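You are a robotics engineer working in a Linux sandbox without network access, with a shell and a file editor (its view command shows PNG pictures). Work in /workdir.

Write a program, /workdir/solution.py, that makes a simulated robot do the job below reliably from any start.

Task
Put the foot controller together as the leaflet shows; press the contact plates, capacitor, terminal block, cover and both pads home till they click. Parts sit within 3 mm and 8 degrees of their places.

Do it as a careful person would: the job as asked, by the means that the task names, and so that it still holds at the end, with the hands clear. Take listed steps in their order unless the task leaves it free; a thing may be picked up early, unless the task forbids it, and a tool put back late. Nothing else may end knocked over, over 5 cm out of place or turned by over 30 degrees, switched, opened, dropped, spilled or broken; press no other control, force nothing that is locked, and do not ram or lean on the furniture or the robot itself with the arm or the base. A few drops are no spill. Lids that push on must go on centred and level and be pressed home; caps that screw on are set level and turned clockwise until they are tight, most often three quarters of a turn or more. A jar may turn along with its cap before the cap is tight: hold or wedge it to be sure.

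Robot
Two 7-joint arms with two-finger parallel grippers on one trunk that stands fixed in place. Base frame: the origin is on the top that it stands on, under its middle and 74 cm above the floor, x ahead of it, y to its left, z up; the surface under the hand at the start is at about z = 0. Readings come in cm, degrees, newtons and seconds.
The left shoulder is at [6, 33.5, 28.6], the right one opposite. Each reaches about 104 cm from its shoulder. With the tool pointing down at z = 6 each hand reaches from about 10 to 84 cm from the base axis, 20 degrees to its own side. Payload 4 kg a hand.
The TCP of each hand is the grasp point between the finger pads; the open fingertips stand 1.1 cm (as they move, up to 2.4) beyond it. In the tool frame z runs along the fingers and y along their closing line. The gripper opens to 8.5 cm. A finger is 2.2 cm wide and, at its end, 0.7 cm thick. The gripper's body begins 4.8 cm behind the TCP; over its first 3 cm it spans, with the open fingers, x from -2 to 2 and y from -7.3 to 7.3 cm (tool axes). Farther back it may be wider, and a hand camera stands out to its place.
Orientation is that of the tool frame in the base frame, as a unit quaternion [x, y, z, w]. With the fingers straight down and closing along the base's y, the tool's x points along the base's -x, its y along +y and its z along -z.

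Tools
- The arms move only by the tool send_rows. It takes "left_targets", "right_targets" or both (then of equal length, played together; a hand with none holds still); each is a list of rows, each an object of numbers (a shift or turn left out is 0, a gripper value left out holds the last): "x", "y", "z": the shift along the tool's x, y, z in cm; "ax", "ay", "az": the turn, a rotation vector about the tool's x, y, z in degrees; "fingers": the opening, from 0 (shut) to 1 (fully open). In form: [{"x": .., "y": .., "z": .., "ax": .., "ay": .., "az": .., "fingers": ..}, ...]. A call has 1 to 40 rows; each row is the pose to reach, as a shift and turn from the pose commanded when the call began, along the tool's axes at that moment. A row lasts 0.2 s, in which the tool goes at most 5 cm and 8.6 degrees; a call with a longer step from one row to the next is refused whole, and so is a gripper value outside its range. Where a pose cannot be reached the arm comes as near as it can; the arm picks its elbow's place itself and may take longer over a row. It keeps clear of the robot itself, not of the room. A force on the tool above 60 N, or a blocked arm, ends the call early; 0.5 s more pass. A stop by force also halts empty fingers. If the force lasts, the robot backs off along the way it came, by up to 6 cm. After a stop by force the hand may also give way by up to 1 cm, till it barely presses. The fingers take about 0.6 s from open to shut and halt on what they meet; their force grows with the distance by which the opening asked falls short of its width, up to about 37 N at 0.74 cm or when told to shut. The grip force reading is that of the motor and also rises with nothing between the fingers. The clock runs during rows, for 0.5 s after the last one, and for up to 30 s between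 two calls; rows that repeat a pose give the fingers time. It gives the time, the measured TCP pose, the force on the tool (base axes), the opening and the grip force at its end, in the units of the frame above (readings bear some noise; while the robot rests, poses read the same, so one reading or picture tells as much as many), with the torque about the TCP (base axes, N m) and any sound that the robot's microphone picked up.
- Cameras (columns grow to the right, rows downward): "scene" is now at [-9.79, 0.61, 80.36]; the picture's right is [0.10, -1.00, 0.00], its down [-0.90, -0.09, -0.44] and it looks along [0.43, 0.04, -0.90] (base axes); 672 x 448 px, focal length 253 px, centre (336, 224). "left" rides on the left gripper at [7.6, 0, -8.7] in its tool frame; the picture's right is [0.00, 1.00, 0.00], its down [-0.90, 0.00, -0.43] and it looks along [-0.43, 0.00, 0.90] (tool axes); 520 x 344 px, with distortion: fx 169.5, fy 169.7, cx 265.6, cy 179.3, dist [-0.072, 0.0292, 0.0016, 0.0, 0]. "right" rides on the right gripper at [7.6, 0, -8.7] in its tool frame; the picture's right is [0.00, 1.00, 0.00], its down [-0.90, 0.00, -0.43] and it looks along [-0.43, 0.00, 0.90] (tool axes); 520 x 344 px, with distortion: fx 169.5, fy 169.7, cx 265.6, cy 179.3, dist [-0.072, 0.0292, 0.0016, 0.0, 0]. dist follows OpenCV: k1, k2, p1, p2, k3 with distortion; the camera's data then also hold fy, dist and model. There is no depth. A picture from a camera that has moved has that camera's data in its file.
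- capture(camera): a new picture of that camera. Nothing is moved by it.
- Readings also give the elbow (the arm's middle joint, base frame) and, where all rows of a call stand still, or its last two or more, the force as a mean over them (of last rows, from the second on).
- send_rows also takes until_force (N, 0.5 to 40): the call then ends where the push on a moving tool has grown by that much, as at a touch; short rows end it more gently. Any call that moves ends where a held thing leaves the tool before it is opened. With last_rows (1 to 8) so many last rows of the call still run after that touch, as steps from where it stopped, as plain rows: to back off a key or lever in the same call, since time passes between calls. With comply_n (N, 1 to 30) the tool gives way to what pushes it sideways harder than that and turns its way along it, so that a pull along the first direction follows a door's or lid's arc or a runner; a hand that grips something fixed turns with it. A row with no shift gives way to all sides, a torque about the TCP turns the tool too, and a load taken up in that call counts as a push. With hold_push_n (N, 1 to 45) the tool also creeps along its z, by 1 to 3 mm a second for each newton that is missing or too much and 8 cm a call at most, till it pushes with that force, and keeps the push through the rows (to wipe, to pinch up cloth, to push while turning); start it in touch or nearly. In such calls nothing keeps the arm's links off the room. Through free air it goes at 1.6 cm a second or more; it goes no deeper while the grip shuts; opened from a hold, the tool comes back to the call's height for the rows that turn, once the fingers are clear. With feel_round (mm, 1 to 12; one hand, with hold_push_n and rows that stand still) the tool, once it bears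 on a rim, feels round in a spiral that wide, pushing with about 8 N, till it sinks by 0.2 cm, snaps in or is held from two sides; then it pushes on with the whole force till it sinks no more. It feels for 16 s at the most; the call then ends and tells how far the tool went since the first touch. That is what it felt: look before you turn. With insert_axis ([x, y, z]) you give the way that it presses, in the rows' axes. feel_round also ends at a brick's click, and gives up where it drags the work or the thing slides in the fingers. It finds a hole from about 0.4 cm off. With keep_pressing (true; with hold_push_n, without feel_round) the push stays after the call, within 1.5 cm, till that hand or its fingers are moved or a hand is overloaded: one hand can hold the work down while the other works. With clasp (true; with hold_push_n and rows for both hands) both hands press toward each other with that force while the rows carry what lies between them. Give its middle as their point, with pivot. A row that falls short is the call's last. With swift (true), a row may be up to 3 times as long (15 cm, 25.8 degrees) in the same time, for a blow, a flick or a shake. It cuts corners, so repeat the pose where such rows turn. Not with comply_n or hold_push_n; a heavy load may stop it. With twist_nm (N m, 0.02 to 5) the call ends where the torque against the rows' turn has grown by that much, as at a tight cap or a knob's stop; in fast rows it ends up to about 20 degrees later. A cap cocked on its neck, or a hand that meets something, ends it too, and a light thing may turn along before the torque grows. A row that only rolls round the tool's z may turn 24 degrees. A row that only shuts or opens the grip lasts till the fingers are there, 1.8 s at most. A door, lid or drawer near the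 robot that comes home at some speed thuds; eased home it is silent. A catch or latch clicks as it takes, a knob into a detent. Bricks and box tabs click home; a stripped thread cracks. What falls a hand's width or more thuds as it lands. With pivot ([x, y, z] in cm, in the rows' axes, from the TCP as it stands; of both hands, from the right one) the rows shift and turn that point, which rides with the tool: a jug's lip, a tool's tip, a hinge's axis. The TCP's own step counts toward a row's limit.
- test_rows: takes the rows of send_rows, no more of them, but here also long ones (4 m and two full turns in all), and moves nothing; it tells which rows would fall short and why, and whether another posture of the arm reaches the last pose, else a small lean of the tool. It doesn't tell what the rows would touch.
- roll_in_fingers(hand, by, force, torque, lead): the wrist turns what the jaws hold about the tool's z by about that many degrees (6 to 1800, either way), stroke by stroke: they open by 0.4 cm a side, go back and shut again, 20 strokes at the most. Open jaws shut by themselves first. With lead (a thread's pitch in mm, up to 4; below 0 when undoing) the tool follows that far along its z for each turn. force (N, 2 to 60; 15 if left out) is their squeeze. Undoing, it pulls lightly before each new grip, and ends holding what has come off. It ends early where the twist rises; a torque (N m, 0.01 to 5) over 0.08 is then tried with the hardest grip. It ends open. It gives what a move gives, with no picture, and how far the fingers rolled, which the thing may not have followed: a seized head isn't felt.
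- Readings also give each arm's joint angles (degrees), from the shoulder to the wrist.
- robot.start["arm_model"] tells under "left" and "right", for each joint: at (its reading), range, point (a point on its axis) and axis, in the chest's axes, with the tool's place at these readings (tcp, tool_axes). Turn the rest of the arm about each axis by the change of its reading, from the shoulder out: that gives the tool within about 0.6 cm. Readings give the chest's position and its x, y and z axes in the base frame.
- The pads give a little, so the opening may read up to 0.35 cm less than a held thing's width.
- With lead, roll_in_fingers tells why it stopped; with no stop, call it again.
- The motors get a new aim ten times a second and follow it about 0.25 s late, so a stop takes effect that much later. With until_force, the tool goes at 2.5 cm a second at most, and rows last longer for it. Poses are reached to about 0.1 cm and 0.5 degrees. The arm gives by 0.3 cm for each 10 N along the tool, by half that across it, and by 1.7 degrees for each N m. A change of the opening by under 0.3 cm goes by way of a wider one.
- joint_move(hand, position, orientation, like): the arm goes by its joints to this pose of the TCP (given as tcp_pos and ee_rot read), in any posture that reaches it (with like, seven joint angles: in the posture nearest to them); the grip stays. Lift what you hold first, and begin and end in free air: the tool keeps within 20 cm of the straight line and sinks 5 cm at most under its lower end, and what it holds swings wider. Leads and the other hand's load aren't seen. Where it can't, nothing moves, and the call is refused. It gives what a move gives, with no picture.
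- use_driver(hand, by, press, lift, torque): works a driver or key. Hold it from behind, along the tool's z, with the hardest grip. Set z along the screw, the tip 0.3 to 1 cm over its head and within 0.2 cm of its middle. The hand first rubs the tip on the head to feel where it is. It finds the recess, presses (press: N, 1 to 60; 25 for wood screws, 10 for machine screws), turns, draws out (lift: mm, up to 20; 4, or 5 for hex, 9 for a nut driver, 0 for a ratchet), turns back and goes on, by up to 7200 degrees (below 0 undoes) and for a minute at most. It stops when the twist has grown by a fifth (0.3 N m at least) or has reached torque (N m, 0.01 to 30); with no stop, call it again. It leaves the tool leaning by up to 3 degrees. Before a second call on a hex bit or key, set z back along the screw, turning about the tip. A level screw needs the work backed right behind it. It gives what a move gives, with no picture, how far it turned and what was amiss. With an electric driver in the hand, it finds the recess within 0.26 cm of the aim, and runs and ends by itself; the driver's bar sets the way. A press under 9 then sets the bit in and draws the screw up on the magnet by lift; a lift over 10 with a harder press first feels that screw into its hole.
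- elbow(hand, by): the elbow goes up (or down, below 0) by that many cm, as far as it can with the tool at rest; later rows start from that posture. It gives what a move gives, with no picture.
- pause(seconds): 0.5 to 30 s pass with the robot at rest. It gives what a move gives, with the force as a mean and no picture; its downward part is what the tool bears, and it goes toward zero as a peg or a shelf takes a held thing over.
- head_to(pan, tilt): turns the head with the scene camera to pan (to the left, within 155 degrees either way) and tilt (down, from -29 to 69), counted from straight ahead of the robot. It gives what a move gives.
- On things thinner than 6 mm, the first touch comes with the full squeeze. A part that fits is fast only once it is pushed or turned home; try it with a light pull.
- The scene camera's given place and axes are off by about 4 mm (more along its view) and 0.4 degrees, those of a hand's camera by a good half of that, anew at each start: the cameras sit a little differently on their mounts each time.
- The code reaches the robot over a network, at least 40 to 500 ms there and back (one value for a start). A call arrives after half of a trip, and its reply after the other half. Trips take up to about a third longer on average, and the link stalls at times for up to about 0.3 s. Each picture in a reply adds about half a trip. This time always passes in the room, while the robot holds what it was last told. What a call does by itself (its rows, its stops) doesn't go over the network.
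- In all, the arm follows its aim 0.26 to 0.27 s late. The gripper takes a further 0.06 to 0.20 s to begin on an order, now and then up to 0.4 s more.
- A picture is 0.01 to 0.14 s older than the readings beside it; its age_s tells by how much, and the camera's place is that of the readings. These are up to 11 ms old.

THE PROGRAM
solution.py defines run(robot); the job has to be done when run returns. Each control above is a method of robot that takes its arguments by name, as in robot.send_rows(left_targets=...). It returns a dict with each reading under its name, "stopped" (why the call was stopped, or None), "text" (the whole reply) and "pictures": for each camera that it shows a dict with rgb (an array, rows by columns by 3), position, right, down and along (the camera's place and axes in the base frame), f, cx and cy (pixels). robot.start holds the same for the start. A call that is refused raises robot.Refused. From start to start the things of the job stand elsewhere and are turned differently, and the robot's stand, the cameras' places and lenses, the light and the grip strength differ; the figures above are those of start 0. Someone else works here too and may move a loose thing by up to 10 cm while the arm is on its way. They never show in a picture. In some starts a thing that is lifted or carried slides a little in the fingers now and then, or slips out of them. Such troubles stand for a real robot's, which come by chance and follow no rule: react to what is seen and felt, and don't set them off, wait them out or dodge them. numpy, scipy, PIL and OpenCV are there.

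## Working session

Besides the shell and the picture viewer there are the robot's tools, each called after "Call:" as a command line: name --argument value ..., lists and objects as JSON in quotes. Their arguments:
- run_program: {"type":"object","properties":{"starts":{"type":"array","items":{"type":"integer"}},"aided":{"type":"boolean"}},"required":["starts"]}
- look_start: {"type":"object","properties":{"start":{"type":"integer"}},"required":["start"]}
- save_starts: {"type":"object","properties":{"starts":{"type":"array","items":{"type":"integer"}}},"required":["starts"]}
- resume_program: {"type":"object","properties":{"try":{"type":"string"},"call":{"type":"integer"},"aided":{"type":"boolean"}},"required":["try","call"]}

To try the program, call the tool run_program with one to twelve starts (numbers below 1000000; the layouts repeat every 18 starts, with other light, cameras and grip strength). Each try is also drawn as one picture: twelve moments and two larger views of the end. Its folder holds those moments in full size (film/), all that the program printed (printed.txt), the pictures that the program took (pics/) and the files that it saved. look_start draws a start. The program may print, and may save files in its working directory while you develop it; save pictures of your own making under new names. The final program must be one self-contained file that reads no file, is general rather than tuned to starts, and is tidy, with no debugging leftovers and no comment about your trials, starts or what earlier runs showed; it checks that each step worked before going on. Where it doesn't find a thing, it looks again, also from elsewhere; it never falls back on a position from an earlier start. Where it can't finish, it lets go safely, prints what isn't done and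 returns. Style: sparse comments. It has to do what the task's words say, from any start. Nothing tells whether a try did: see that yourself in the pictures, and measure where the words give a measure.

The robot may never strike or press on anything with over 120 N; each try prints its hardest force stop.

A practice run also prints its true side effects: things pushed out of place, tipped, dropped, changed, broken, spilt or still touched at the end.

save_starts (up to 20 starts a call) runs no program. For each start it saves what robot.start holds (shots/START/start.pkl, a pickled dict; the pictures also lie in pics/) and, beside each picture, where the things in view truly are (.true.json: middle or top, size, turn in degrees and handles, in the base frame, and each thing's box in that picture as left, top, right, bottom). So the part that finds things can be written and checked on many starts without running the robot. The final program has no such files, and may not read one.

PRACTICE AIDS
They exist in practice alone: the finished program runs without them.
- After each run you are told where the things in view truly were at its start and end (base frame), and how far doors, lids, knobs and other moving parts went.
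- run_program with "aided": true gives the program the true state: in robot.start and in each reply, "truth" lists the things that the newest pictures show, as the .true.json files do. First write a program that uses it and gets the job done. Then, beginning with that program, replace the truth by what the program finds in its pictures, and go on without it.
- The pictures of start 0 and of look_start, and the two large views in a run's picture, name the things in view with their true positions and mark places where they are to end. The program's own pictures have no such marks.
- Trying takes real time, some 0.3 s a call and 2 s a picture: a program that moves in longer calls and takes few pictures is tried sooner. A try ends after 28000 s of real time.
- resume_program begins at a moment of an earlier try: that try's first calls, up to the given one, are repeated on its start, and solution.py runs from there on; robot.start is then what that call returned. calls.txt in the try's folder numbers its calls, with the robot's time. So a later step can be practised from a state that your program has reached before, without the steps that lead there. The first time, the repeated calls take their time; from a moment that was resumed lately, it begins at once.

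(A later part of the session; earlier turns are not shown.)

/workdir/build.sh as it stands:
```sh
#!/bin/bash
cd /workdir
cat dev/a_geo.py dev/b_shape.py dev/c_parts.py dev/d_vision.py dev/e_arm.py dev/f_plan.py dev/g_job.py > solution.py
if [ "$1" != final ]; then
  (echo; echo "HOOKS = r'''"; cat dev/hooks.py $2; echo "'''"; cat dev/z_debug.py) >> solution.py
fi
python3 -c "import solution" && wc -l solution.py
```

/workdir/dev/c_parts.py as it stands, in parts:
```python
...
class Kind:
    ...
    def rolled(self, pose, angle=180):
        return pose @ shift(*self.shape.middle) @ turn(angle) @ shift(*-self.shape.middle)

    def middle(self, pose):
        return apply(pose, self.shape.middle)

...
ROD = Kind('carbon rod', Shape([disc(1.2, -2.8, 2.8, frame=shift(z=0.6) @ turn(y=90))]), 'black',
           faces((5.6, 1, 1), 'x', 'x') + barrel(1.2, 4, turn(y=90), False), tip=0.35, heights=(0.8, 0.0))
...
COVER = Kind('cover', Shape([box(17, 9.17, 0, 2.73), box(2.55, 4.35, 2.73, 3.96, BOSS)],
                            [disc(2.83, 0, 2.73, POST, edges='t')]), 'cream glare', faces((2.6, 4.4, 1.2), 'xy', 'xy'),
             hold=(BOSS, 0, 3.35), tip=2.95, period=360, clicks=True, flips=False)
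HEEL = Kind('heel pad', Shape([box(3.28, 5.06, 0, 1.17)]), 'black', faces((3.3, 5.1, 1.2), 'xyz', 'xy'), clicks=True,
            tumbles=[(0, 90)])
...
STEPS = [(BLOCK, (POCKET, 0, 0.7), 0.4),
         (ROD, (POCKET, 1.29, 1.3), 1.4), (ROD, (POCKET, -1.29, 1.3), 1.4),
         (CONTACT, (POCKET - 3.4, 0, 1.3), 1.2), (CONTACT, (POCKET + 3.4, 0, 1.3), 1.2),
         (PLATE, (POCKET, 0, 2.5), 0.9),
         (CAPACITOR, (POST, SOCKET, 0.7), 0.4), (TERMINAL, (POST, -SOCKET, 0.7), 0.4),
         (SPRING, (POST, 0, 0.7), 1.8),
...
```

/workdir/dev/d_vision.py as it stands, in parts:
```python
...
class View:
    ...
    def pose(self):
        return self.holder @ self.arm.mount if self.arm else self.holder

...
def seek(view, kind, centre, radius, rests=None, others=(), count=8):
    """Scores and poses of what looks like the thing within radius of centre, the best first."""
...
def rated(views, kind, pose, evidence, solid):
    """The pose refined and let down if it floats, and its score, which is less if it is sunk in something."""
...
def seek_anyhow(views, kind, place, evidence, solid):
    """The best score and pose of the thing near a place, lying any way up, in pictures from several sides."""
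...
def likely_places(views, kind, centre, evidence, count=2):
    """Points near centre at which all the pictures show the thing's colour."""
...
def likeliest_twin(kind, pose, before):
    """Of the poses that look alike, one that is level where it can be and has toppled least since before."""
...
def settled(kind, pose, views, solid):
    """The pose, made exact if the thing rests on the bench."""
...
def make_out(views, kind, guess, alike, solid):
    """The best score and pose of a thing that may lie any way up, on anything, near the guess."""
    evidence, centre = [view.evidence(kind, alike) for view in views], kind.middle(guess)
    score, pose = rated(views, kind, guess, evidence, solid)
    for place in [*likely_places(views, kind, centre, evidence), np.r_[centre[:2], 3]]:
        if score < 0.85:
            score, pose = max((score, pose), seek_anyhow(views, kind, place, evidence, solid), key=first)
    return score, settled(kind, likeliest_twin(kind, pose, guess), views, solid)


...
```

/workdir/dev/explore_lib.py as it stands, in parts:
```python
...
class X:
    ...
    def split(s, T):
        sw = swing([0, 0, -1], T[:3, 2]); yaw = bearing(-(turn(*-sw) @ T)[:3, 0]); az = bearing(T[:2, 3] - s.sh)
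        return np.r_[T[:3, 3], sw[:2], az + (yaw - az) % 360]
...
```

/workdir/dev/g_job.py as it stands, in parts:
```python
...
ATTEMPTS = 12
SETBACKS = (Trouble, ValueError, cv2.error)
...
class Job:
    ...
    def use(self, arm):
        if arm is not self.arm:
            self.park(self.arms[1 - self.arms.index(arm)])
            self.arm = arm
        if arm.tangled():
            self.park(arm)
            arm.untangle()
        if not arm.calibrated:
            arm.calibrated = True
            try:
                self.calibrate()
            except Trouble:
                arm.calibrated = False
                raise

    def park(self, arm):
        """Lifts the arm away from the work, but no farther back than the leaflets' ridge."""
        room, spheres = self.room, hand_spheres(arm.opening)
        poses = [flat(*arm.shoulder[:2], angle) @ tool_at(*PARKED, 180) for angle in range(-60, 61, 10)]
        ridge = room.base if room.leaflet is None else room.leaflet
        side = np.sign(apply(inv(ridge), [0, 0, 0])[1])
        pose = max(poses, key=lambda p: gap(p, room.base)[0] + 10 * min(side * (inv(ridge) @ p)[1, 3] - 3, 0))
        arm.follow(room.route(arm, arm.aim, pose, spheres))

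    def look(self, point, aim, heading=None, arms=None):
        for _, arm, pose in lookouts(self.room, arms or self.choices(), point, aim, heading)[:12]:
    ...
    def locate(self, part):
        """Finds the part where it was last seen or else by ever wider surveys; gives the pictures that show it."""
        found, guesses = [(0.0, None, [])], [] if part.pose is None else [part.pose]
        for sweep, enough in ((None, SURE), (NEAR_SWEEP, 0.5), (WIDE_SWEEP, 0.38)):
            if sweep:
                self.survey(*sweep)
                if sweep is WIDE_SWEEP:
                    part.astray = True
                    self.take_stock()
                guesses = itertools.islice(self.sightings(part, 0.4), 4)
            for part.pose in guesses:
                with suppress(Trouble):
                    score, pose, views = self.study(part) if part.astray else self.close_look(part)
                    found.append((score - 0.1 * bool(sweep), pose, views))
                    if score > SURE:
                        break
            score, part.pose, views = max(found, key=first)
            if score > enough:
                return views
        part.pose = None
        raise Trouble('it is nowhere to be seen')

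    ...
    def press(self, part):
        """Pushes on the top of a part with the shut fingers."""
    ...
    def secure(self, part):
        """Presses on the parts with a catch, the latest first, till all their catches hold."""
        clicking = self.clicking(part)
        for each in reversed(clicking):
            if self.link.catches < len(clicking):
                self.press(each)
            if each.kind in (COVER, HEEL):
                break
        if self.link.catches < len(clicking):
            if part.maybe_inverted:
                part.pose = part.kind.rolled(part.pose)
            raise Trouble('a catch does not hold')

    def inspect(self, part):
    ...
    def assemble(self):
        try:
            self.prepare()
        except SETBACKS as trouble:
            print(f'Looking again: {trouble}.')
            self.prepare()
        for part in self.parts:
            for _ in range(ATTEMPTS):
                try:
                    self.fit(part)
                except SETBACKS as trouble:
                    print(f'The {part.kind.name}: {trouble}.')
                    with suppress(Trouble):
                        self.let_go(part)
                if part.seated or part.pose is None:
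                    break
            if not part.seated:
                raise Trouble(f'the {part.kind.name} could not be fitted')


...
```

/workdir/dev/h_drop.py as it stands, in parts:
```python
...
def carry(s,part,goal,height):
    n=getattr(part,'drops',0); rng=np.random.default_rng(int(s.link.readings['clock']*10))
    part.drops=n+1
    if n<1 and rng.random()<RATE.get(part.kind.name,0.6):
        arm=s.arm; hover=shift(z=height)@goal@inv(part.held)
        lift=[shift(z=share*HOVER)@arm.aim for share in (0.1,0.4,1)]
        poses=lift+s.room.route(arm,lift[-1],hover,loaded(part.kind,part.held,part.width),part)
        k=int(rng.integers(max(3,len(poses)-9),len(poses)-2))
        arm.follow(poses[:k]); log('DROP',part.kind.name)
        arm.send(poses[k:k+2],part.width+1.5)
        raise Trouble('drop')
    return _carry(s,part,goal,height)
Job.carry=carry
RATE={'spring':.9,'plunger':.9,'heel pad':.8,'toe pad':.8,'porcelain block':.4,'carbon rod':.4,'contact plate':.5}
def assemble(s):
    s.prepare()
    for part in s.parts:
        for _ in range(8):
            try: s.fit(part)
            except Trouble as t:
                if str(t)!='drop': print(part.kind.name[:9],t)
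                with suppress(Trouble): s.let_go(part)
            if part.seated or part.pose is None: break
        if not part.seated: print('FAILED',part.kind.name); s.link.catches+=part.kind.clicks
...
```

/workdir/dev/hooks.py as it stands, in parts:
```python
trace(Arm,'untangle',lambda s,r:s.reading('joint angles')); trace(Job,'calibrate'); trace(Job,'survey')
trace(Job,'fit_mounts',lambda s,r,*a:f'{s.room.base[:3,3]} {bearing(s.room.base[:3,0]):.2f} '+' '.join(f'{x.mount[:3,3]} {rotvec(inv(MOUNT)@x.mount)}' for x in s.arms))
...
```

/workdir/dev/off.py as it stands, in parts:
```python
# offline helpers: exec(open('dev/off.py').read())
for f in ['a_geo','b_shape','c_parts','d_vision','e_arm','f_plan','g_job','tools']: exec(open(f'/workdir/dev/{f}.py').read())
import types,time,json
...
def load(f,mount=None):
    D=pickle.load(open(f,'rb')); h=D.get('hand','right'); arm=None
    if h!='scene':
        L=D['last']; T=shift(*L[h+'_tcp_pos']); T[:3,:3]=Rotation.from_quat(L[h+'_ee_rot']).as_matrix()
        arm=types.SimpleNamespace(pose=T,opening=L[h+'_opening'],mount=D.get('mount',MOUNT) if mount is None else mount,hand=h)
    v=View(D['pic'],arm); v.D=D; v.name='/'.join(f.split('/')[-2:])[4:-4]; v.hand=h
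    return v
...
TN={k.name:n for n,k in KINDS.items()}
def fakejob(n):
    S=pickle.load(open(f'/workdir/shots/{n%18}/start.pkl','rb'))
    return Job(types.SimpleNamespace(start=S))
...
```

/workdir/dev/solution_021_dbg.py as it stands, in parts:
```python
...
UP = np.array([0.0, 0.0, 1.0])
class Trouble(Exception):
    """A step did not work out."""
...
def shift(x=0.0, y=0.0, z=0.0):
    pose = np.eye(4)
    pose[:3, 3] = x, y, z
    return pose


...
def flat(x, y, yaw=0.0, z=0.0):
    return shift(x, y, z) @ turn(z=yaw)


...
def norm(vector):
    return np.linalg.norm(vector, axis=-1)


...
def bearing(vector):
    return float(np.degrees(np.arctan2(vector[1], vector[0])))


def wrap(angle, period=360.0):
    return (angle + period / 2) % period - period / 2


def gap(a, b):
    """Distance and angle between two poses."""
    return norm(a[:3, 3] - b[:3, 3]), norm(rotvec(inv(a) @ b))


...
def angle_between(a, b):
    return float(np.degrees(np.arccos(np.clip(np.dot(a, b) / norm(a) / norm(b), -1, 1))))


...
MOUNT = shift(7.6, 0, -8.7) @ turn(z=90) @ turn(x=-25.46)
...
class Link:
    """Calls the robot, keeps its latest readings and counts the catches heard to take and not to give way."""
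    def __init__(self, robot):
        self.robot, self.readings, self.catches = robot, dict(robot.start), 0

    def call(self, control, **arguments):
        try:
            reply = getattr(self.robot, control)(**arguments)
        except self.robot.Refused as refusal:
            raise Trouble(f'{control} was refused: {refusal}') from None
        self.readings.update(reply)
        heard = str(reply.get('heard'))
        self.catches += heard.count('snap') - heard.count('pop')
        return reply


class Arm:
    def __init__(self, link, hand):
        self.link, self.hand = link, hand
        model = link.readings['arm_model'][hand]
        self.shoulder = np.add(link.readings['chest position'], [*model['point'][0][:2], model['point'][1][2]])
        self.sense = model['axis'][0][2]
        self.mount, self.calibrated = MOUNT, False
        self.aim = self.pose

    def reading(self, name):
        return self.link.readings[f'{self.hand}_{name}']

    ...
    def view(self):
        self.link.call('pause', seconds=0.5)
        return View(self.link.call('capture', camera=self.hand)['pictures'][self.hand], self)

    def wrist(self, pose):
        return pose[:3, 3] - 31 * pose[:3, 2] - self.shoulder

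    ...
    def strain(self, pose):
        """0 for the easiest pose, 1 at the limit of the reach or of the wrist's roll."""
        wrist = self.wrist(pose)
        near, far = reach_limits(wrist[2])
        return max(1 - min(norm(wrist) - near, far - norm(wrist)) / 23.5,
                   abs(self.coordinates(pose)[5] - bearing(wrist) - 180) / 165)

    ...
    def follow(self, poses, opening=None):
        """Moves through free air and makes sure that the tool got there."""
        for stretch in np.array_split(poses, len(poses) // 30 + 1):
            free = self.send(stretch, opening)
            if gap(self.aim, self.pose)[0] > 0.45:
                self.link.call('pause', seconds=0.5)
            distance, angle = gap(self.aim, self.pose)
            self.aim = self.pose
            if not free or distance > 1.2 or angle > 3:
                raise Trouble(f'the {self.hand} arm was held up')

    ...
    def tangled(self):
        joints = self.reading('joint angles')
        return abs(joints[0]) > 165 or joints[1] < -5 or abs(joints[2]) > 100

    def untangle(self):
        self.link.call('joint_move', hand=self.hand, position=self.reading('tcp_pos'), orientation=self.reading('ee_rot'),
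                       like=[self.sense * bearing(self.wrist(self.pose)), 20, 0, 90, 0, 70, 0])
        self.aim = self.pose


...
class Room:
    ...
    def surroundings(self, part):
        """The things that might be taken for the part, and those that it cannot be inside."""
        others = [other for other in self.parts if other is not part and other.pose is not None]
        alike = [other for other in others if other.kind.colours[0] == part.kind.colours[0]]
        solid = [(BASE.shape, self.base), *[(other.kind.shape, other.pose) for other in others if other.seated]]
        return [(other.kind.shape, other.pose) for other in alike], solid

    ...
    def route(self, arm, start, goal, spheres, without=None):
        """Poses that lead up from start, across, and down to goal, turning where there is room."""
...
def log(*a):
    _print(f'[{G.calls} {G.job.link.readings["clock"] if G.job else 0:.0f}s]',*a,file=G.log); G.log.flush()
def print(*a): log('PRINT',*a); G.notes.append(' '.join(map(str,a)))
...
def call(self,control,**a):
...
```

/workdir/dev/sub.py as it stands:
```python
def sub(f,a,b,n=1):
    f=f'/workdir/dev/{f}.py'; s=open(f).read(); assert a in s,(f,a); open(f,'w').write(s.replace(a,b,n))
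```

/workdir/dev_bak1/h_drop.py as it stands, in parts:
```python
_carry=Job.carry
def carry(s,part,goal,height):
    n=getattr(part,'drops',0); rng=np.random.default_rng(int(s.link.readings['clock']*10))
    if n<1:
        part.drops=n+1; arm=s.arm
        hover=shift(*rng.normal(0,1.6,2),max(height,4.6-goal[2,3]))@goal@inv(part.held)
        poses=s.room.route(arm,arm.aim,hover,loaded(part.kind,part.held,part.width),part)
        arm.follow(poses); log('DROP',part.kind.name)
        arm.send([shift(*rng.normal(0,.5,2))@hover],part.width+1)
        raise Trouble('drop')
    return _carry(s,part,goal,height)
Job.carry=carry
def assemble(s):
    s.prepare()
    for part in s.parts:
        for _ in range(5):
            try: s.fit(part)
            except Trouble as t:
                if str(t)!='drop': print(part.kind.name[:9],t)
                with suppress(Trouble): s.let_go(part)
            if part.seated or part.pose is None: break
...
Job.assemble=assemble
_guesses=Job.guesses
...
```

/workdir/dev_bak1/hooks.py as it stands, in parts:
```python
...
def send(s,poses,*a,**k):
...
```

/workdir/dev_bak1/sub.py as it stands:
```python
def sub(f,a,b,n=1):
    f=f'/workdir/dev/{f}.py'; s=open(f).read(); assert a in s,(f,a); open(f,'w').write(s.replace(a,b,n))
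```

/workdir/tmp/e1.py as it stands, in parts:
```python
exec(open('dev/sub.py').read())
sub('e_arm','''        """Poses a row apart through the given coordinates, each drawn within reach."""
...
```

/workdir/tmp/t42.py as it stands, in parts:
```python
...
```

```bash
cd /workdir && sed -n '/close_look spring/,/close_look plunger/p' runs/027_start308/log.txt | cut -c1-110; sed -n '/close_look spring/,/close_look plunger/p' runs/026_start231/log.txt | cut -c1-110; python3 tmp/t42.py 'runs/027_*'
```

```text
[278 490s] close_look spring 0.90 v50 b[-3.51 13.58  1.07] lean 0 ERR [-0.01 -0.   -0.03] yaw 0.0 ttilt 0
[279 490s] choose right cost 0.3 w 1.6 o 2.8 fit True lean 0>0 up 1
[283 498s] probe False [ 0.1  -0.04  0.1 ]
[284 499s] pick 
[285 505s] carry  open 1.56 F 35.1
[286 506s] probe True [ 0.   -0.01  2.6 ]
[288 509s] probe True [ 0.09 -0.11  2.5 ]
[291 511s] check_slide v52 b[ 4.85 -0.    4.55] lean 0 ERR [-0.2  -0.05 -0.15] yaw 0.0 ttilt 0
[292 514s] probe True [-0.06 -0.08  2.48]
[294 516s] probe True [-0.14  0.16  2.7 ]
[296 519s] probe True [-0.14 -0.13  2.42]
[298 522s] probe True [ 0.09 -0.09  2.54]
[300 525s] probe True [-0.14 -0.02  2.53]
[302 528s] probe True [ 0.01 -0.04  2.7 ]
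[304 530s] probe True [0.03 0.01 2.68]
[306 533s] probe True [-0.01  0.03  2.71]
[308 536s] probe True [-0.04 -0.01  2.59]
[310 539s] probe True [-0.02  0.02  2.46]
[311 540s] insert TROUBLE it does not go in
[311 540s] PRINT The spring: it does not go in.
[313 545s] carry  open 1.56 F 34.9
[314 548s] probe True [-0.21 -0.05  0.9 ]
[316 550s] let_go b[  0.02 -10.01   1.07] le
[328 568s] study spring 0.82 v55 b[-0.33 -9.97  1.07] lean 0 ERR [ 0.03  0.04 -0.03] yaw 0.0 ttilt 0
[329 568s] choose right cost 0.2 w 1.6 o 2.8 fit True lean 0>0 up 1
[333 586s] probe False [ 0.03  0.09 -0.08]
[334 588s] pick 
[335 592s] carry  open 1.63 F 34.8
[336 595s] probe True [ 0.03 -0.12  1.2 ]
[350 610s] close_look plunger 0.86 v59 b[21.69 18.38  1.66] lean 0 ERR [ 0.06 -0.01 -0.04] yaw 0.0 ttilt 0
[315 498s] close_look spring 0.72 v53 b[-16.84  -9.47   1.08] lean 0 ERR [-0.21 -0.09 -0.03] yaw 0.0 ttilt 0
[316 498s] choose right cost 1.2 w 1.6 o 2.8 fit True lean 8>8 up 1
[320 504s] probe False [ 0.13 -0.17  0.19]
[321 505s] pick 
[322 508s] carry  open 1.62 F 37.3
[323 510s] probe True [ 0.03 -0.06  2.49]
[325 513s] probe True [ 0.   -0.03  2.58]
[328 514s] check_slide v55 b[ 4.82 -0.02  4.54] lean 0 ERR [-0.13 -0.03 -0.06] yaw 0.0 ttilt 1
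[329 516s] probe True [-0.01  0.02  2.49]
[331 519s] probe True [-0.02  0.17  2.75]
[333 522s] probe True [-0.03 -0.05  2.47]
[335 524s] probe True [ 0.08 -0.05  2.56]
[337 527s] probe True [-0.02 -0.02  2.53]
[339 529s] probe True [ 0.   -0.01  2.74]
[341 532s] probe True [-0.03 -0.01  2.74]
[343 534s] probe True [-0.02 -0.07  2.6 ]
[345 537s] probe True [ 0.01 -0.05  2.58]
[347 540s] probe True [0.   0.04 2.1 ]
[348 541s] insert TROUBLE it does not go in
[348 541s] PRINT The spring: it does not go in.
[350 546s] carry  open 1.62 F 37.8
[351 548s] probe True [-0.01  0.02  0.95]
[353 551s] let_go b[-0.02 -9.98  1.08] lean 
[365 567s] study spring 0.83 v58 b[-0.15 -9.97  1.08] lean 0 ERR [ 0.01  0.03 -0.03] yaw 0.0 ttilt 0
[366 567s] choose right cost 0.2 w 1.6 o 2.8 fit True lean 0>0 up 1
[370 582s] probe False [-0.05 -0.04 -0.07]
[371 584s] pick 
[372 588s] carry  open 1.6 F 37.1
[373 589s] probe True [-0.02 -0.07  2.54]
[375 592s] probe True [0.1  0.05 1.82]
[389 605s] close_look plunger 0.81 v62 b[26.86  5.43  1.66] lean 0 ERR [-0.26  0.03 -0.04] yaw 0.0 ttilt 0
porcelain block 12 [-0.01, -0.01] 0.02 [0.02, 0.03, 0.06, 0.08, 0.08] | other 5 [0.24, 0.25, 0.32, 0.32, 0.44]
carbon rod 24 [0.05, 0.06] 0.44 [0.5, 0.51, 0.53, 0.54, 0.55] | other 0 []
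contact plate* 24 [-0.04, -0.03] 0.02 [0.04, 0.15, 1.01, 1.01, 1.03] | other 9 [-0.03, 0.0, 0.0, 0.53, 0.56, 0.57, 0.63, 0.65]
porcelain plate 12 [-0.05, -0.04] -0.02 [-0.02, -0.01, -0.01, -0.01, 0.0] | other 6 [0.42, 0.43, 0.63, 0.68, 0.69, 0.77]
capacitor* 12 [-0.03, -0.02] 0.0 [0.0, 0.01, 0.02, 0.03, 0.16] | other 1 [0.31]
terminal block* 11 [-0.02, -0.01] 0.0 [0.0, 0.01, 0.14, 1.04, 1.05] | other 10 [0.0, 0.11, 0.11, 0.36, 0.46, 0.52, 1.03, 1.03]
spring 11 [-0.07, -0.04] -0.01 [-0.01, 0.0, 0.01, 0.02, 0.2] | other 19 [1.42, 1.46, 1.48, 1.5, 1.52, 1.53, 1.54, 1.54]
plunger 11 [-0.04, -0.02] -0.02 [-0.01, 0.0, 0.01, 0.01, 0.02] | other 0 []
cover* 11 [-0.03, -0.01] 0.0 [0.01, 0.02, 0.02, 0.03, 0.64] | other 2 [0.43, 1.02]
heel pad* 11 [-0.05, -0.02] 0.0 [0.01, 0.01, 0.02, 0.02, 0.03] | other 2 [0.63, 0.67]
toe pad* 11 [-0.11, -0.1] -0.06 [-0.05, -0.05, -0.02, -0.02, -0.02] | other 3 [0.39, 0.51, 0.64]
```

```bash
cd /workdir && cp -r dev dev_bak_027 && python3 - <<'E'
exec(open('dev/sub.py').read())
sub('g_job',"""        if arm.tangled():
            self.park(arm)
            arm.untangle()
""","""        if arm.tangled():
            self.park(arm)
""")
sub('g_job',"""        arm.follow(room.route(arm, arm.aim, pose, spheres))

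    def look(""","""        with suppress(Trouble):
            arm.follow(room.route(arm, arm.aim, pose, spheres))
        if arm.tangled():
            arm.untangle(pose)

    def look(""")
sub('e_arm',"""        self.mount, self.calibrated = MOUNT, False
""","""        self.mount, self.calibrated, self.held_up = MOUNT, False, False
""")
sub('e_arm',"""            if not free or distance > 1.2 or angle > 3:
                raise""","""            self.held_up = not free or distance > 1.2 or angle > 3
            if self.held_up:
                raise""")
sub('e_arm',"""        return abs(joints[0]) > 165 or joints[1] < -5 or abs(joints[2]) > 100

    def untangle(self):
        self.link.call('joint_move', hand=self.hand, position=self.reading('tcp_pos'), orientation=self.reading('ee_rot'),
                       like=[self.sense * bearing(self.wrist(self.pose)), 20, 0, 90, 0, 70, 0])
        self.aim = self.pose
""","""        return self.held_up or abs(joints[0]) > 165 or joints[1] < -5 or abs(joints[2]) > 100

    def untangle(self, pose):
        \"\"\"Rises as far toward the pose's height as it can, then goes there by its joints, in an easy posture.\"\"\"
        rise = max((pose - self.aim)[2, 3], 0)
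        self.send([shift(z=z) @ self.aim for z in np.linspace(0, rise, int(rise / 3) + 2)])
        self.link.call('joint_move', hand=self.hand, position=pose[:3, 3].tolist(),
                       orientation=Rotation.from_matrix(pose[:3, :3]).as_quat().tolist(),
                       like=[self.sense * bearing(self.wrist(pose)), 20, 0, 90, 0, 70, 0])
        self.aim = self.pose
        self.held_up = gap(pose, self.pose)[0] > 2
        if self.held_up:
            raise Trouble(f'the {self.hand} arm is stuck')
""")
sub('e_arm','''"""0 for the easiest pose, 1 at the limit of the reach or of the wrist's roll."""''','''"""0 for the easiest pose, 1 at the limit of the reach, of the shoulder's swing or of the wrist's roll."""''')
sub('e_arm',"""far - norm(wrist)) / 23.5,
""","""far - norm(wrist)) / 23.5, (abs(bearing(wrist)) - 60) / 52,
""")
E
cat > dev/h_tangle.py <<'E'
_linit=Link.__init__
def linit(s,robot):
    _linit(s,robot)
    S=pickle.load(open('/workdir/shots/16/start.pkl','rb'))
    for k in('arm_model','chest position'): s.readings.setdefault(k,S[k])
Link.__init__=linit
def assemble(s):
    s.room.base=flat(26.4,12,-90); s.room.leaflet=flat(60,12,-88); a=s.arm=s.arms[0]; a.calibrated=True
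    print(a.reading('joint angles'),a.pose[:3,3],a.wrist(a.pose),bearing(a.wrist(a.pose)))
    for i in range(3):
        try: s.look(np.array([16.5,12,1]),(1,0,8),None,[(a,0)])
        except Trouble as t: print(t)
        print(a.reading('joint angles'),a.pose[:3,3])
Job.assemble=assemble
E
sed -i "s/trace(Arm,'untangle',lambda s,r:/trace(Arm,'untangle',lambda s,r,p:/" dev/hooks.py; ./build.sh dbg dev/h_tangle.py
cat > tmp/t43.py <<'E'
exec(open('dev/off.py').read())
R=[]
for f in glob.glob('runs/02[1267]_*/v*.pkl')+glob.glob('runs/01[89]_*/v*study*.pkl'):
    D=pickle.load(open(f,'rb')); h=D['hand']
    if h=='scene': continue
    L=D['last']; T=shift(*L[h+'_tcp_pos']); T[:3,:3]=Rotation.from_quat(L[h+'_ee_rot']).as_matrix()
    w=T[:3,3]-31*T[:3,2]-[6,33.5 if h=='left' else -33.5,28.6]; R.append((abs(bearing(w)),abs(L[h+'_joint angles'][0])))
R=np.array(R)
for a in range(0,140,10):
    m=(R[:,0]>=a)&(R[:,0]<a+10)
    if m.any(): print(a,m.sum(),np.percentile(R[m,1],[50,90,100]).round())
E
python3 tmp/t43.py
```

```text
1639 solution.py
0 321 [12. 28. 70.]
10 177 [11. 26. 46.]
20 139 [ 26.  55. 169.]
30 195 [32. 51. 79.]
40 185 [ 46.  94. 117.]
50 315 [ 56.  96. 118.]
60 595 [ 65.  92. 114.]
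70 454 [ 77.  95. 130.]
80 98 [ 85. 103. 145.]
90 19 [ 89. 101. 108.]
100 6 [103. 107. 111.]
```

Call:
resume_program --try "027_start304" --call 387

```text
start 304: the program ran to its end; ended at 837 s after 19 calls; force stops 0; side effects: none; picture: runs/028_start304/film.png
truly, at the start (base frame, cm): porcelain block middle [35.1, 25.8, 1.3], turned -22.0 degrees; carbon rod middle [31.4, 35.5, 1.4], turned -90.0 degrees; carbon rod middle [36.4, 35.5, 1.4], turned -90.0 degrees; porcelain plate middle [47.4, 40.3, 0.4], turned -163.0 degrees; return spring middle [39.7, -9.8, 1.1], turned -3.0 degrees; plunger middle [42.1, 16.3, 1.7], turned -46.0 degrees; contact plate middle [7.9, 20.3, 1.1], turned -71.0 degrees; contact plate middle [36.0, 14.6, 1.1], turned 88.0 degrees; capacitor middle [19.9, 31.3, 1.0], turned -134.0 degrees; terminal block middle [41.0, -5.6, 0.9], turned -38.0 degrees; controller cover middle [23.2, -7.4, 2.0], turned -26.0 degrees; toe pad middle [37.1, -17.1, 0.6], turned 79.0 degrees; heel pad middle [48.3, -21.9, 0.6], turned -79.0 degrees; controller base middle [26.4, 12.0, 1.3], turned -90.0 degrees; controller leaflet middle [60.4, 12.1, 13.3], turned -88.0 degrees; armature middle [39.9, -28.1, 6.7], turned -90.0 degrees
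truly, at the end (base frame, cm): porcelain block middle [26.3, 15.3, 2.0], turned -90.0 degrees; porcelain plate middle [26.3, 15.4, 2.9], turned -90.0 degrees; return spring middle [39.7, -9.8, 1.1], turned -3.0 degrees; plunger middle [42.1, 16.3, 1.7], turned -46.0 degrees; contact plate middle [26.3, 11.9, 2.4], turned 90.0 degrees; contact plate middle [26.3, 18.7, 2.4], turned 91.0 degrees; capacitor middle [29.2, 7.3, 1.7], turned -90.0 degrees; terminal block middle [16.5, 12.0, 0.9], turned 91.0 degrees; controller cover middle [23.2, -7.4, 2.0], turned -26.0 degrees; toe pad middle [37.1, -17.1, 0.6], turned 79.0 degrees; heel pad middle [48.3, -21.9, 0.6], turned -79.0 degrees; top end bell middle [24.9, -70.0, 2.5], turned -90.0 degrees; folded blue t-shirt middle [23.6, 53.5, 3.1], turned -89.0 degrees; red sock middle [27.1, 76.2, 0.7], its own corners (two of the hem, then the upper outer ends) [[13.7, 88.8, 1.5], [22.5, 69.3, 0.3], [44.6, 67.9, 0.8], [44.5, 75.4, 1.3]], the middle of its top edge [25.3, 78.5, 0.5], 100% lying open; red sock middle [27.1, 76.3, 0.2], its own corners (two of the hem, then the upper outer ends) [[13.6, 89.1, 0.5], [22.5, 69.3, 0.1], [44.7, 67.9, 0.2], [44.6, 75.6, 0.2]], the middle of its top edge [25.2, 78.6, 0.1], 100% lying open; folded blue t-shirt middle [23.9, 53.9, 1.0], turned -91.0 degrees
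done 0 cpu 1 | [174.8, 5.5, 18.3, 111.3, 16.1, 106.5, -175.4] [-1.67 21.17 35.05] [-30.12 -11.91  27.84] -158.42653805912852 | [16.2, 25.2, -34.8, 135.6, 0.6, 30.1, -64.8] [17.69 12.21  9.1 ] | [16.8, 24.9, -34.5, 136.1, 0.8, 29.3, -65.3] [17.57 12.31  9.01] | [16.9, 25.1, -34.4, 136.1, 0.9, 29.3, -65.3] [17.61 12.29  8.96] | The foot controller is assembled.
```

```bash
cd /workdir && for d in runs/01[2-9]_* runs/02[1267]_*; do grep -E -B3 "\] press " $d/log.txt 2>/dev/null | grep -E "HEARD|press" | sed -E "s/^\[([0-9]+) [0-9]+s\] +/\1:/; s/HEARD //" | tr '\n' ' ' | sed "s|^|${d##*/} |" | grep . ; done | cut -c1-260
```

```text
015_start10 280:snap ['probe'] 281:press terminal block 
015_start11 254:snap ['probe'] 255:press terminal block 
015_start7 188:pop ['release'] 196:snap ['probe'] 197:press contact plate 
016_start11 650:press terminal block 656:press contact plate 661:press contact plate 700:press terminal block 706:press contact plate 712:press contact plate 1359:press toe pad 1364:press heel pad 1401:press toe pad 1407:press heel pad 1444:press toe pad 1450:
016_start2 681:press capacitor 686:press terminal block 688:press TROUBLE the right arm was held up 789:STOP stopped in row 9 (right hand): the force on the tool passed its limit at 69 N (the readings are from after the stop); the commanded pose is now the mea
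016_start6 487:snap ['probe'] 488:press contact plate 604:press terminal block 610:press contact plate 621:press contact plate 679:press terminal block 684:press contact plate 688:press TROUBLE the right arm was held up 
016_start7 1075:snap ['probe'] 1083:press cover 1120:press cover 1160:press cover 1201:press cover 1312:press toe pad 1317:press heel pad 1356:press toe pad 1363:press heel pad 1402:press toe pad 1408:press heel pad 1445:press toe pad 1451:press heel pad 
017_start14 133:pop ['release'] 136:snap ['probe'] 137:press contact plate 
017_start9 226:pop ['release'] 229:snap ['probe'] 230:press terminal block 
018_start13 723:snap ['probe'] 724:press contact plate 821:press contact plate 824:press contact plate 1035:press terminal block 1038:press contact plate 1041:press contact plate 1175:snap ['probe'] 1180:press capacitor 1182:snap ['probe'] 1183:press terminal 
018_start15 344:press terminal block 347:press contact plate 350:press contact plate 505:press capacitor 508:press terminal block 511:press contact plate 513:pop ['probe'] 514:press contact plate 603:press capacitor 606:press terminal block 609:press contact p
018_start16 455:press terminal block 458:press contact plate 461:press contact plate 533:snap ['probe'] 534:press terminal block 
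018_start17 366:press terminal block 369:press contact plate 372:press contact plate 527:snap ['probe'] 528:press terminal block 
019_start18 268:snap ['probe'] 269:press capacitor 
019_start20 205:snap ['probe'] 206:press contact plate 
021_start24 234:snap ['probe'] 235:press terminal block 
021_start25 199:snap ['probe'] 200:press capacitor 
021_start26 345:snap ['probe'] 346:press capacitor 
021_start27 172:pop ['release'] 175:snap ['probe'] 176:press contact plate 
021_start29 147:press contact plate 150:press contact plate 
021_start34 226:snap ['probe'] 227:press capacitor 
022_start30 566:snap ['probe'] 567:press toe pad 
022_start31 233:pop ['release'] 236:snap ['probe'] 237:press capacitor 
022_start33 228:snap ['probe'] 229:press capacitor 
022_start35 159:snap ['probe'] 160:press contact plate 217:snap ['probe'] 218:press terminal block 
022_start37 168:pop ['release'] 171:snap ['probe'] 172:press contact plate 
022_start40 185:snap ['probe'] 186:press terminal block 
026_start105 158:snap ['probe'] 159:press contact plate 233:snap ['probe'] 234:press terminal block 
026_start231 279:snap ['probe'] 280:press terminal block 
026_start232 171:press contact plate 
027_start301 156:pop ['release'] 159:snap ['probe'] 160:press contact plate 
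027_start304 324:press terminal block 327:press capacitor 330:press contact plate 332:pop ['probe'] 333:press contact plate 
027_start305 232:snap ['probe'] 233:press terminal block 
027_start308 210:pop ['release'] 213:snap ['probe'] 214:press contact plate 
027_start309 146:snap ['probe'] 147:press contact plate 
027_start310 201:snap ['probe'] 202:press terminal block 
```

```bash
cd /workdir && python3 - <<'E'
exec(open('dev/sub.py').read())
sub('e_arm',"""        self.robot, self.readings, self.catches = robot, dict(robot.start), 0
""","""        self.robot, self.readings = robot, dict(robot.start)
        self.catches, self.gave_way = 0, False
""")
sub('e_arm',"""        self.catches += heard.count('snap') - heard.count('pop')
""","""        self.catches += heard.count('snap') - heard.count('pop')
        self.gave_way |= 'pop' in heard
""")
sub('g_job','''        """Presses on the parts with a catch, the latest first, till all their catches hold."""
        clicking = self.clicking(part)
        for each in reversed(clicking):
            if self.link.catches < len(clicking):
                self.press(each)
            if each.kind in (COVER, HEEL):
                break
        if self.link.catches < len(clicking):
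            if part.maybe_inverted:
                part.pose = part.kind.rolled(part.pose)
            raise Trouble('a catch does not hold')
''','''        """Presses on the part if its catch has not taken, and on the earlier ones too if a catch has given way."""
        link, clicking = self.link, self.clicking(part)
        for each in reversed(clicking):
            before = link.catches
            if before < len(clicking):
                self.press(each)
            if link.catches < before:
                self.press(each)
            if not link.gave_way or each.kind in (COVER, HEEL):
                break
        if link.catches < len(clicking):
            if part.maybe_inverted:
                part.pose = part.kind.rolled(part.pose)
            raise Trouble('a catch does not hold')
        link.gave_way = False
''')
E
cat > tmp/t44.py <<'E'
# study regression: old vs new make_out on saved study triples
exec(open('dev/off.py').read())
from multiprocessing import Pool
cv2.setNumThreads(1)
def old(views, kind, guess, alike, solid):
    evidence, centre = [view.evidence(kind, alike) for view in views], kind.middle(guess)
    score, pose = rated(views, kind, guess, evidence, solid)
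    for place in [*likely_places(views, kind, centre, evidence), np.r_[centre[:2], 3]]:
        if score < 0.85:
            score, pose = max((score, pose), seek_anyhow(views, kind, place, evidence, solid), key=first)
    return score, settled(kind, likeliest_twin(kind, pose, guess), views, solid)
def one(fs):
    vs=[load(f) for f in fs]; D=vs[-1].D
    if not D['truth']: return
    job=fakejob(0); job.room.base=D['base']
    i=D['index']; nm=fs[0].split('/')[-1].split('_')[1].replace('-',' ')
    if STEPS[i][0].name!=nm: return
    for j,(p,T) in enumerate(zip(job.parts,D['poses'])): p.pose=T; p.seated=j<i
    part=job.parts[i]; k=part.kind; out=[]
    ts=[t for v in vs for t in v.D['truth'] if t['name']==TN[k.name]]
    if not ts: return
    for f in (old,make_out):
        t0=time.process_time(); s,p=f(vs,k,part.pose,*job.room.surroundings(part))
        t=min(ts,key=lambda t:norm(k.middle(p)-t['centre']))
        out+=[s,norm(k.middle(p)-t['centre']),0 if k is ROD else abs(abs(wrap(angle_between(UP,p[:3,2]),180))-abs(wrap(t['tilt'],180))),time.process_time()-t0]
    return vs[-1].name[:30],np.array(out)
T=[]
for d in sorted(x for g in sys.argv[1:] for x in glob.glob(g)):
    for l in open(d+'/log.txt'):
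        import re
        m=re.search(r'study [a-z ]+ [\d.]+ v(\d+)',l)
        if m:
            fs=[(glob.glob(f'{d}/v{int(m[1])-j:03d}_*study*')+[None])[0] for j in (2,1,0)]
            if all(fs): T.append(fs)
with Pool(2) as P: R=[r for r in P.map(one,T,1) if r]
np.set_printoptions(precision=2,suppress=True)
for n,o in R:
    if abs(o[0]-o[4])>.03 or o[5]>.25 or o[6]>6: print(n,o)
print(len(R),np.mean([o for n,o in R],0))
E
python3 - <<'E'
exec(open('/workdir/dev/sub.py').read())
sub('d_vision',"""    score, pose = rated(views, kind, guess, evidence, solid)
""","""    resting = [pose for view in views for _, pose in seek(view, kind, centre, 13, kind.stands + kind.tumbles, alike, 3)[:1]]
    score, pose = max((rated(views, kind, pose, evidence, solid) for pose in [guess, *resting]), key=first)
""")
E
time timeout 570 python3 tmp/t44.py 'runs/02[1267]_*' 'runs/019_*'
```

```text
start19/v152_spring_study [ 0.26 17.32 90.    8.26  0.72  1.01 90.    9.98]
start19/v155_spring_study [ 0.23 49.03 65.7   7.85  0.23 49.03 65.7   8.24]
start19/v158_spring_study [ 0.25 49.1  32.87  7.42  0.25 49.1  32.87  8.03]
start30/v074_heel-pad_study [ 0.64  0.05  0.   24.06  0.76  0.05  0.   26.92]
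start308/v017_porcelain-block_ [ 0.73  0.37 24.78 30.87  0.8   0.09  0.   31.72]
50 [ 0.79  2.37  4.34  9.6   0.8   2.03  3.85 10.33]
real	8m36.165s
user	16m47.373s
sys	0m0.915s
```

```bash
cd /workdir; sed -n '/close_look spring/,$p' runs/019_start19/log.txt | grep -vE "probe|pick $" | head -24 | cut -c1-170; ./build.sh dbg
```

```text
1632 solution.py
```

```bash
cd /workdir && grep -n -i "spring" runs/019_start19/log.txt | head -14 | cut -c1-170; grep -h "PRINT.*slipped" runs/019_*/log.txt runs/02[1267]_*/log.txt | sed 's/.*PRINT//' | sort | uniq -c
```

```text
37:[258 358s] take_stock ['spring']
80:[463 682s] study spring 0.71 v95 b[  9.4  -13.7    1.08] lean 0 ERR [-0.    0.01 -0.03] yaw 0.0 ttilt 0
82:[463 682s] PRINT The spring: send_rows was refused: row 17 steps farther than a row can; nothing moved.
84:[479 714s] study spring 0.72 v98 b[  9.42 -13.69   1.08] lean 0 ERR [ 0.   -0.01 -0.03] yaw 0.0 ttilt 0
86:[479 714s] PRINT The spring: send_rows was refused: row 17 steps farther than a row can; nothing moved.
88:[495 745s] study spring 0.74 v101 b[  9.41 -13.72   1.08] lean 0 ERR [-0.02  0.01 -0.03] yaw 0.0 ttilt 0
90:[495 745s] PRINT The spring: send_rows was refused: row 17 steps farther than a row can; nothing moved.
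92:[511 776s] study spring 0.67 v104 b[  9.42 -13.72   1.08] lean 0 ERR [-0.03 -0.   -0.03] yaw 0.0 ttilt 0
93:[548 832s] study spring 0.71 v113 b[  9.41 -13.73   1.08] lean 0 ERR [-0.03  0.   -0.03] yaw 0.0 ttilt 0
95:[548 832s] PRINT The spring: send_rows was refused: row 17 steps farther than a row can; nothing moved.
97:[564 863s] study spring 0.71 v116 b[  9.41 -13.71   1.08] lean 0 ERR [-0.01  0.01 -0.03] yaw 0.0 ttilt 0
99:[564 863s] PRINT The spring: send_rows was refused: row 17 steps farther than a row can; nothing moved.
101:[580 894s] study spring 0.76 v119 b[  9.42 -13.74   1.08] lean 0 ERR [-0.04 -0.   -0.03] yaw 0.0 ttilt 0
103:[580 894s] PRINT The spring: send_rows was refused: row 17 steps farther than a row can; nothing moved.
      1  The contact plate: it slipped out.
      2  The heel pad: it slipped out.
      3  The porcelain block: it slipped out.
      1  The porcelain plate: it slipped out.
      1  The terminal block: it slipped out.
```

```bash
cd /workdir && python3 - <<'E'
s=open('dev/h_drop.py').read()
s=s.replace("k=int(rng.integers(max(3,len(poses)-9),len(poses)-2))","k=int(rng.integers(4,max(5,len(poses)-3)))")
s=s.replace("RATE.get(part.kind.name,0.6)","RATE.get(part.kind.name,0.4)")
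s=s.replace("RATE={'spring':.9,'plunger':.9,'heel pad':.8,'toe pad':.8,'porcelain block':.4,'carbon rod':.4,'contact plate':.5}","RATE={'spring':.6,'plunger':.6,'porcelain block':.2,'carbon rod':.3,'contact plate':.3}")
s=s.replace("range(8)","range(ATTEMPTS)").replace("except Trouble as t","except SETBACKS as t")
open('dev/h_drop.py','w').write(s)
E
sed -i 's/\[-700:\]/[-350:]/' dev/z_debug.py; ./build.sh dbg dev/h_drop.py
```

```text
1658 solution.py
```

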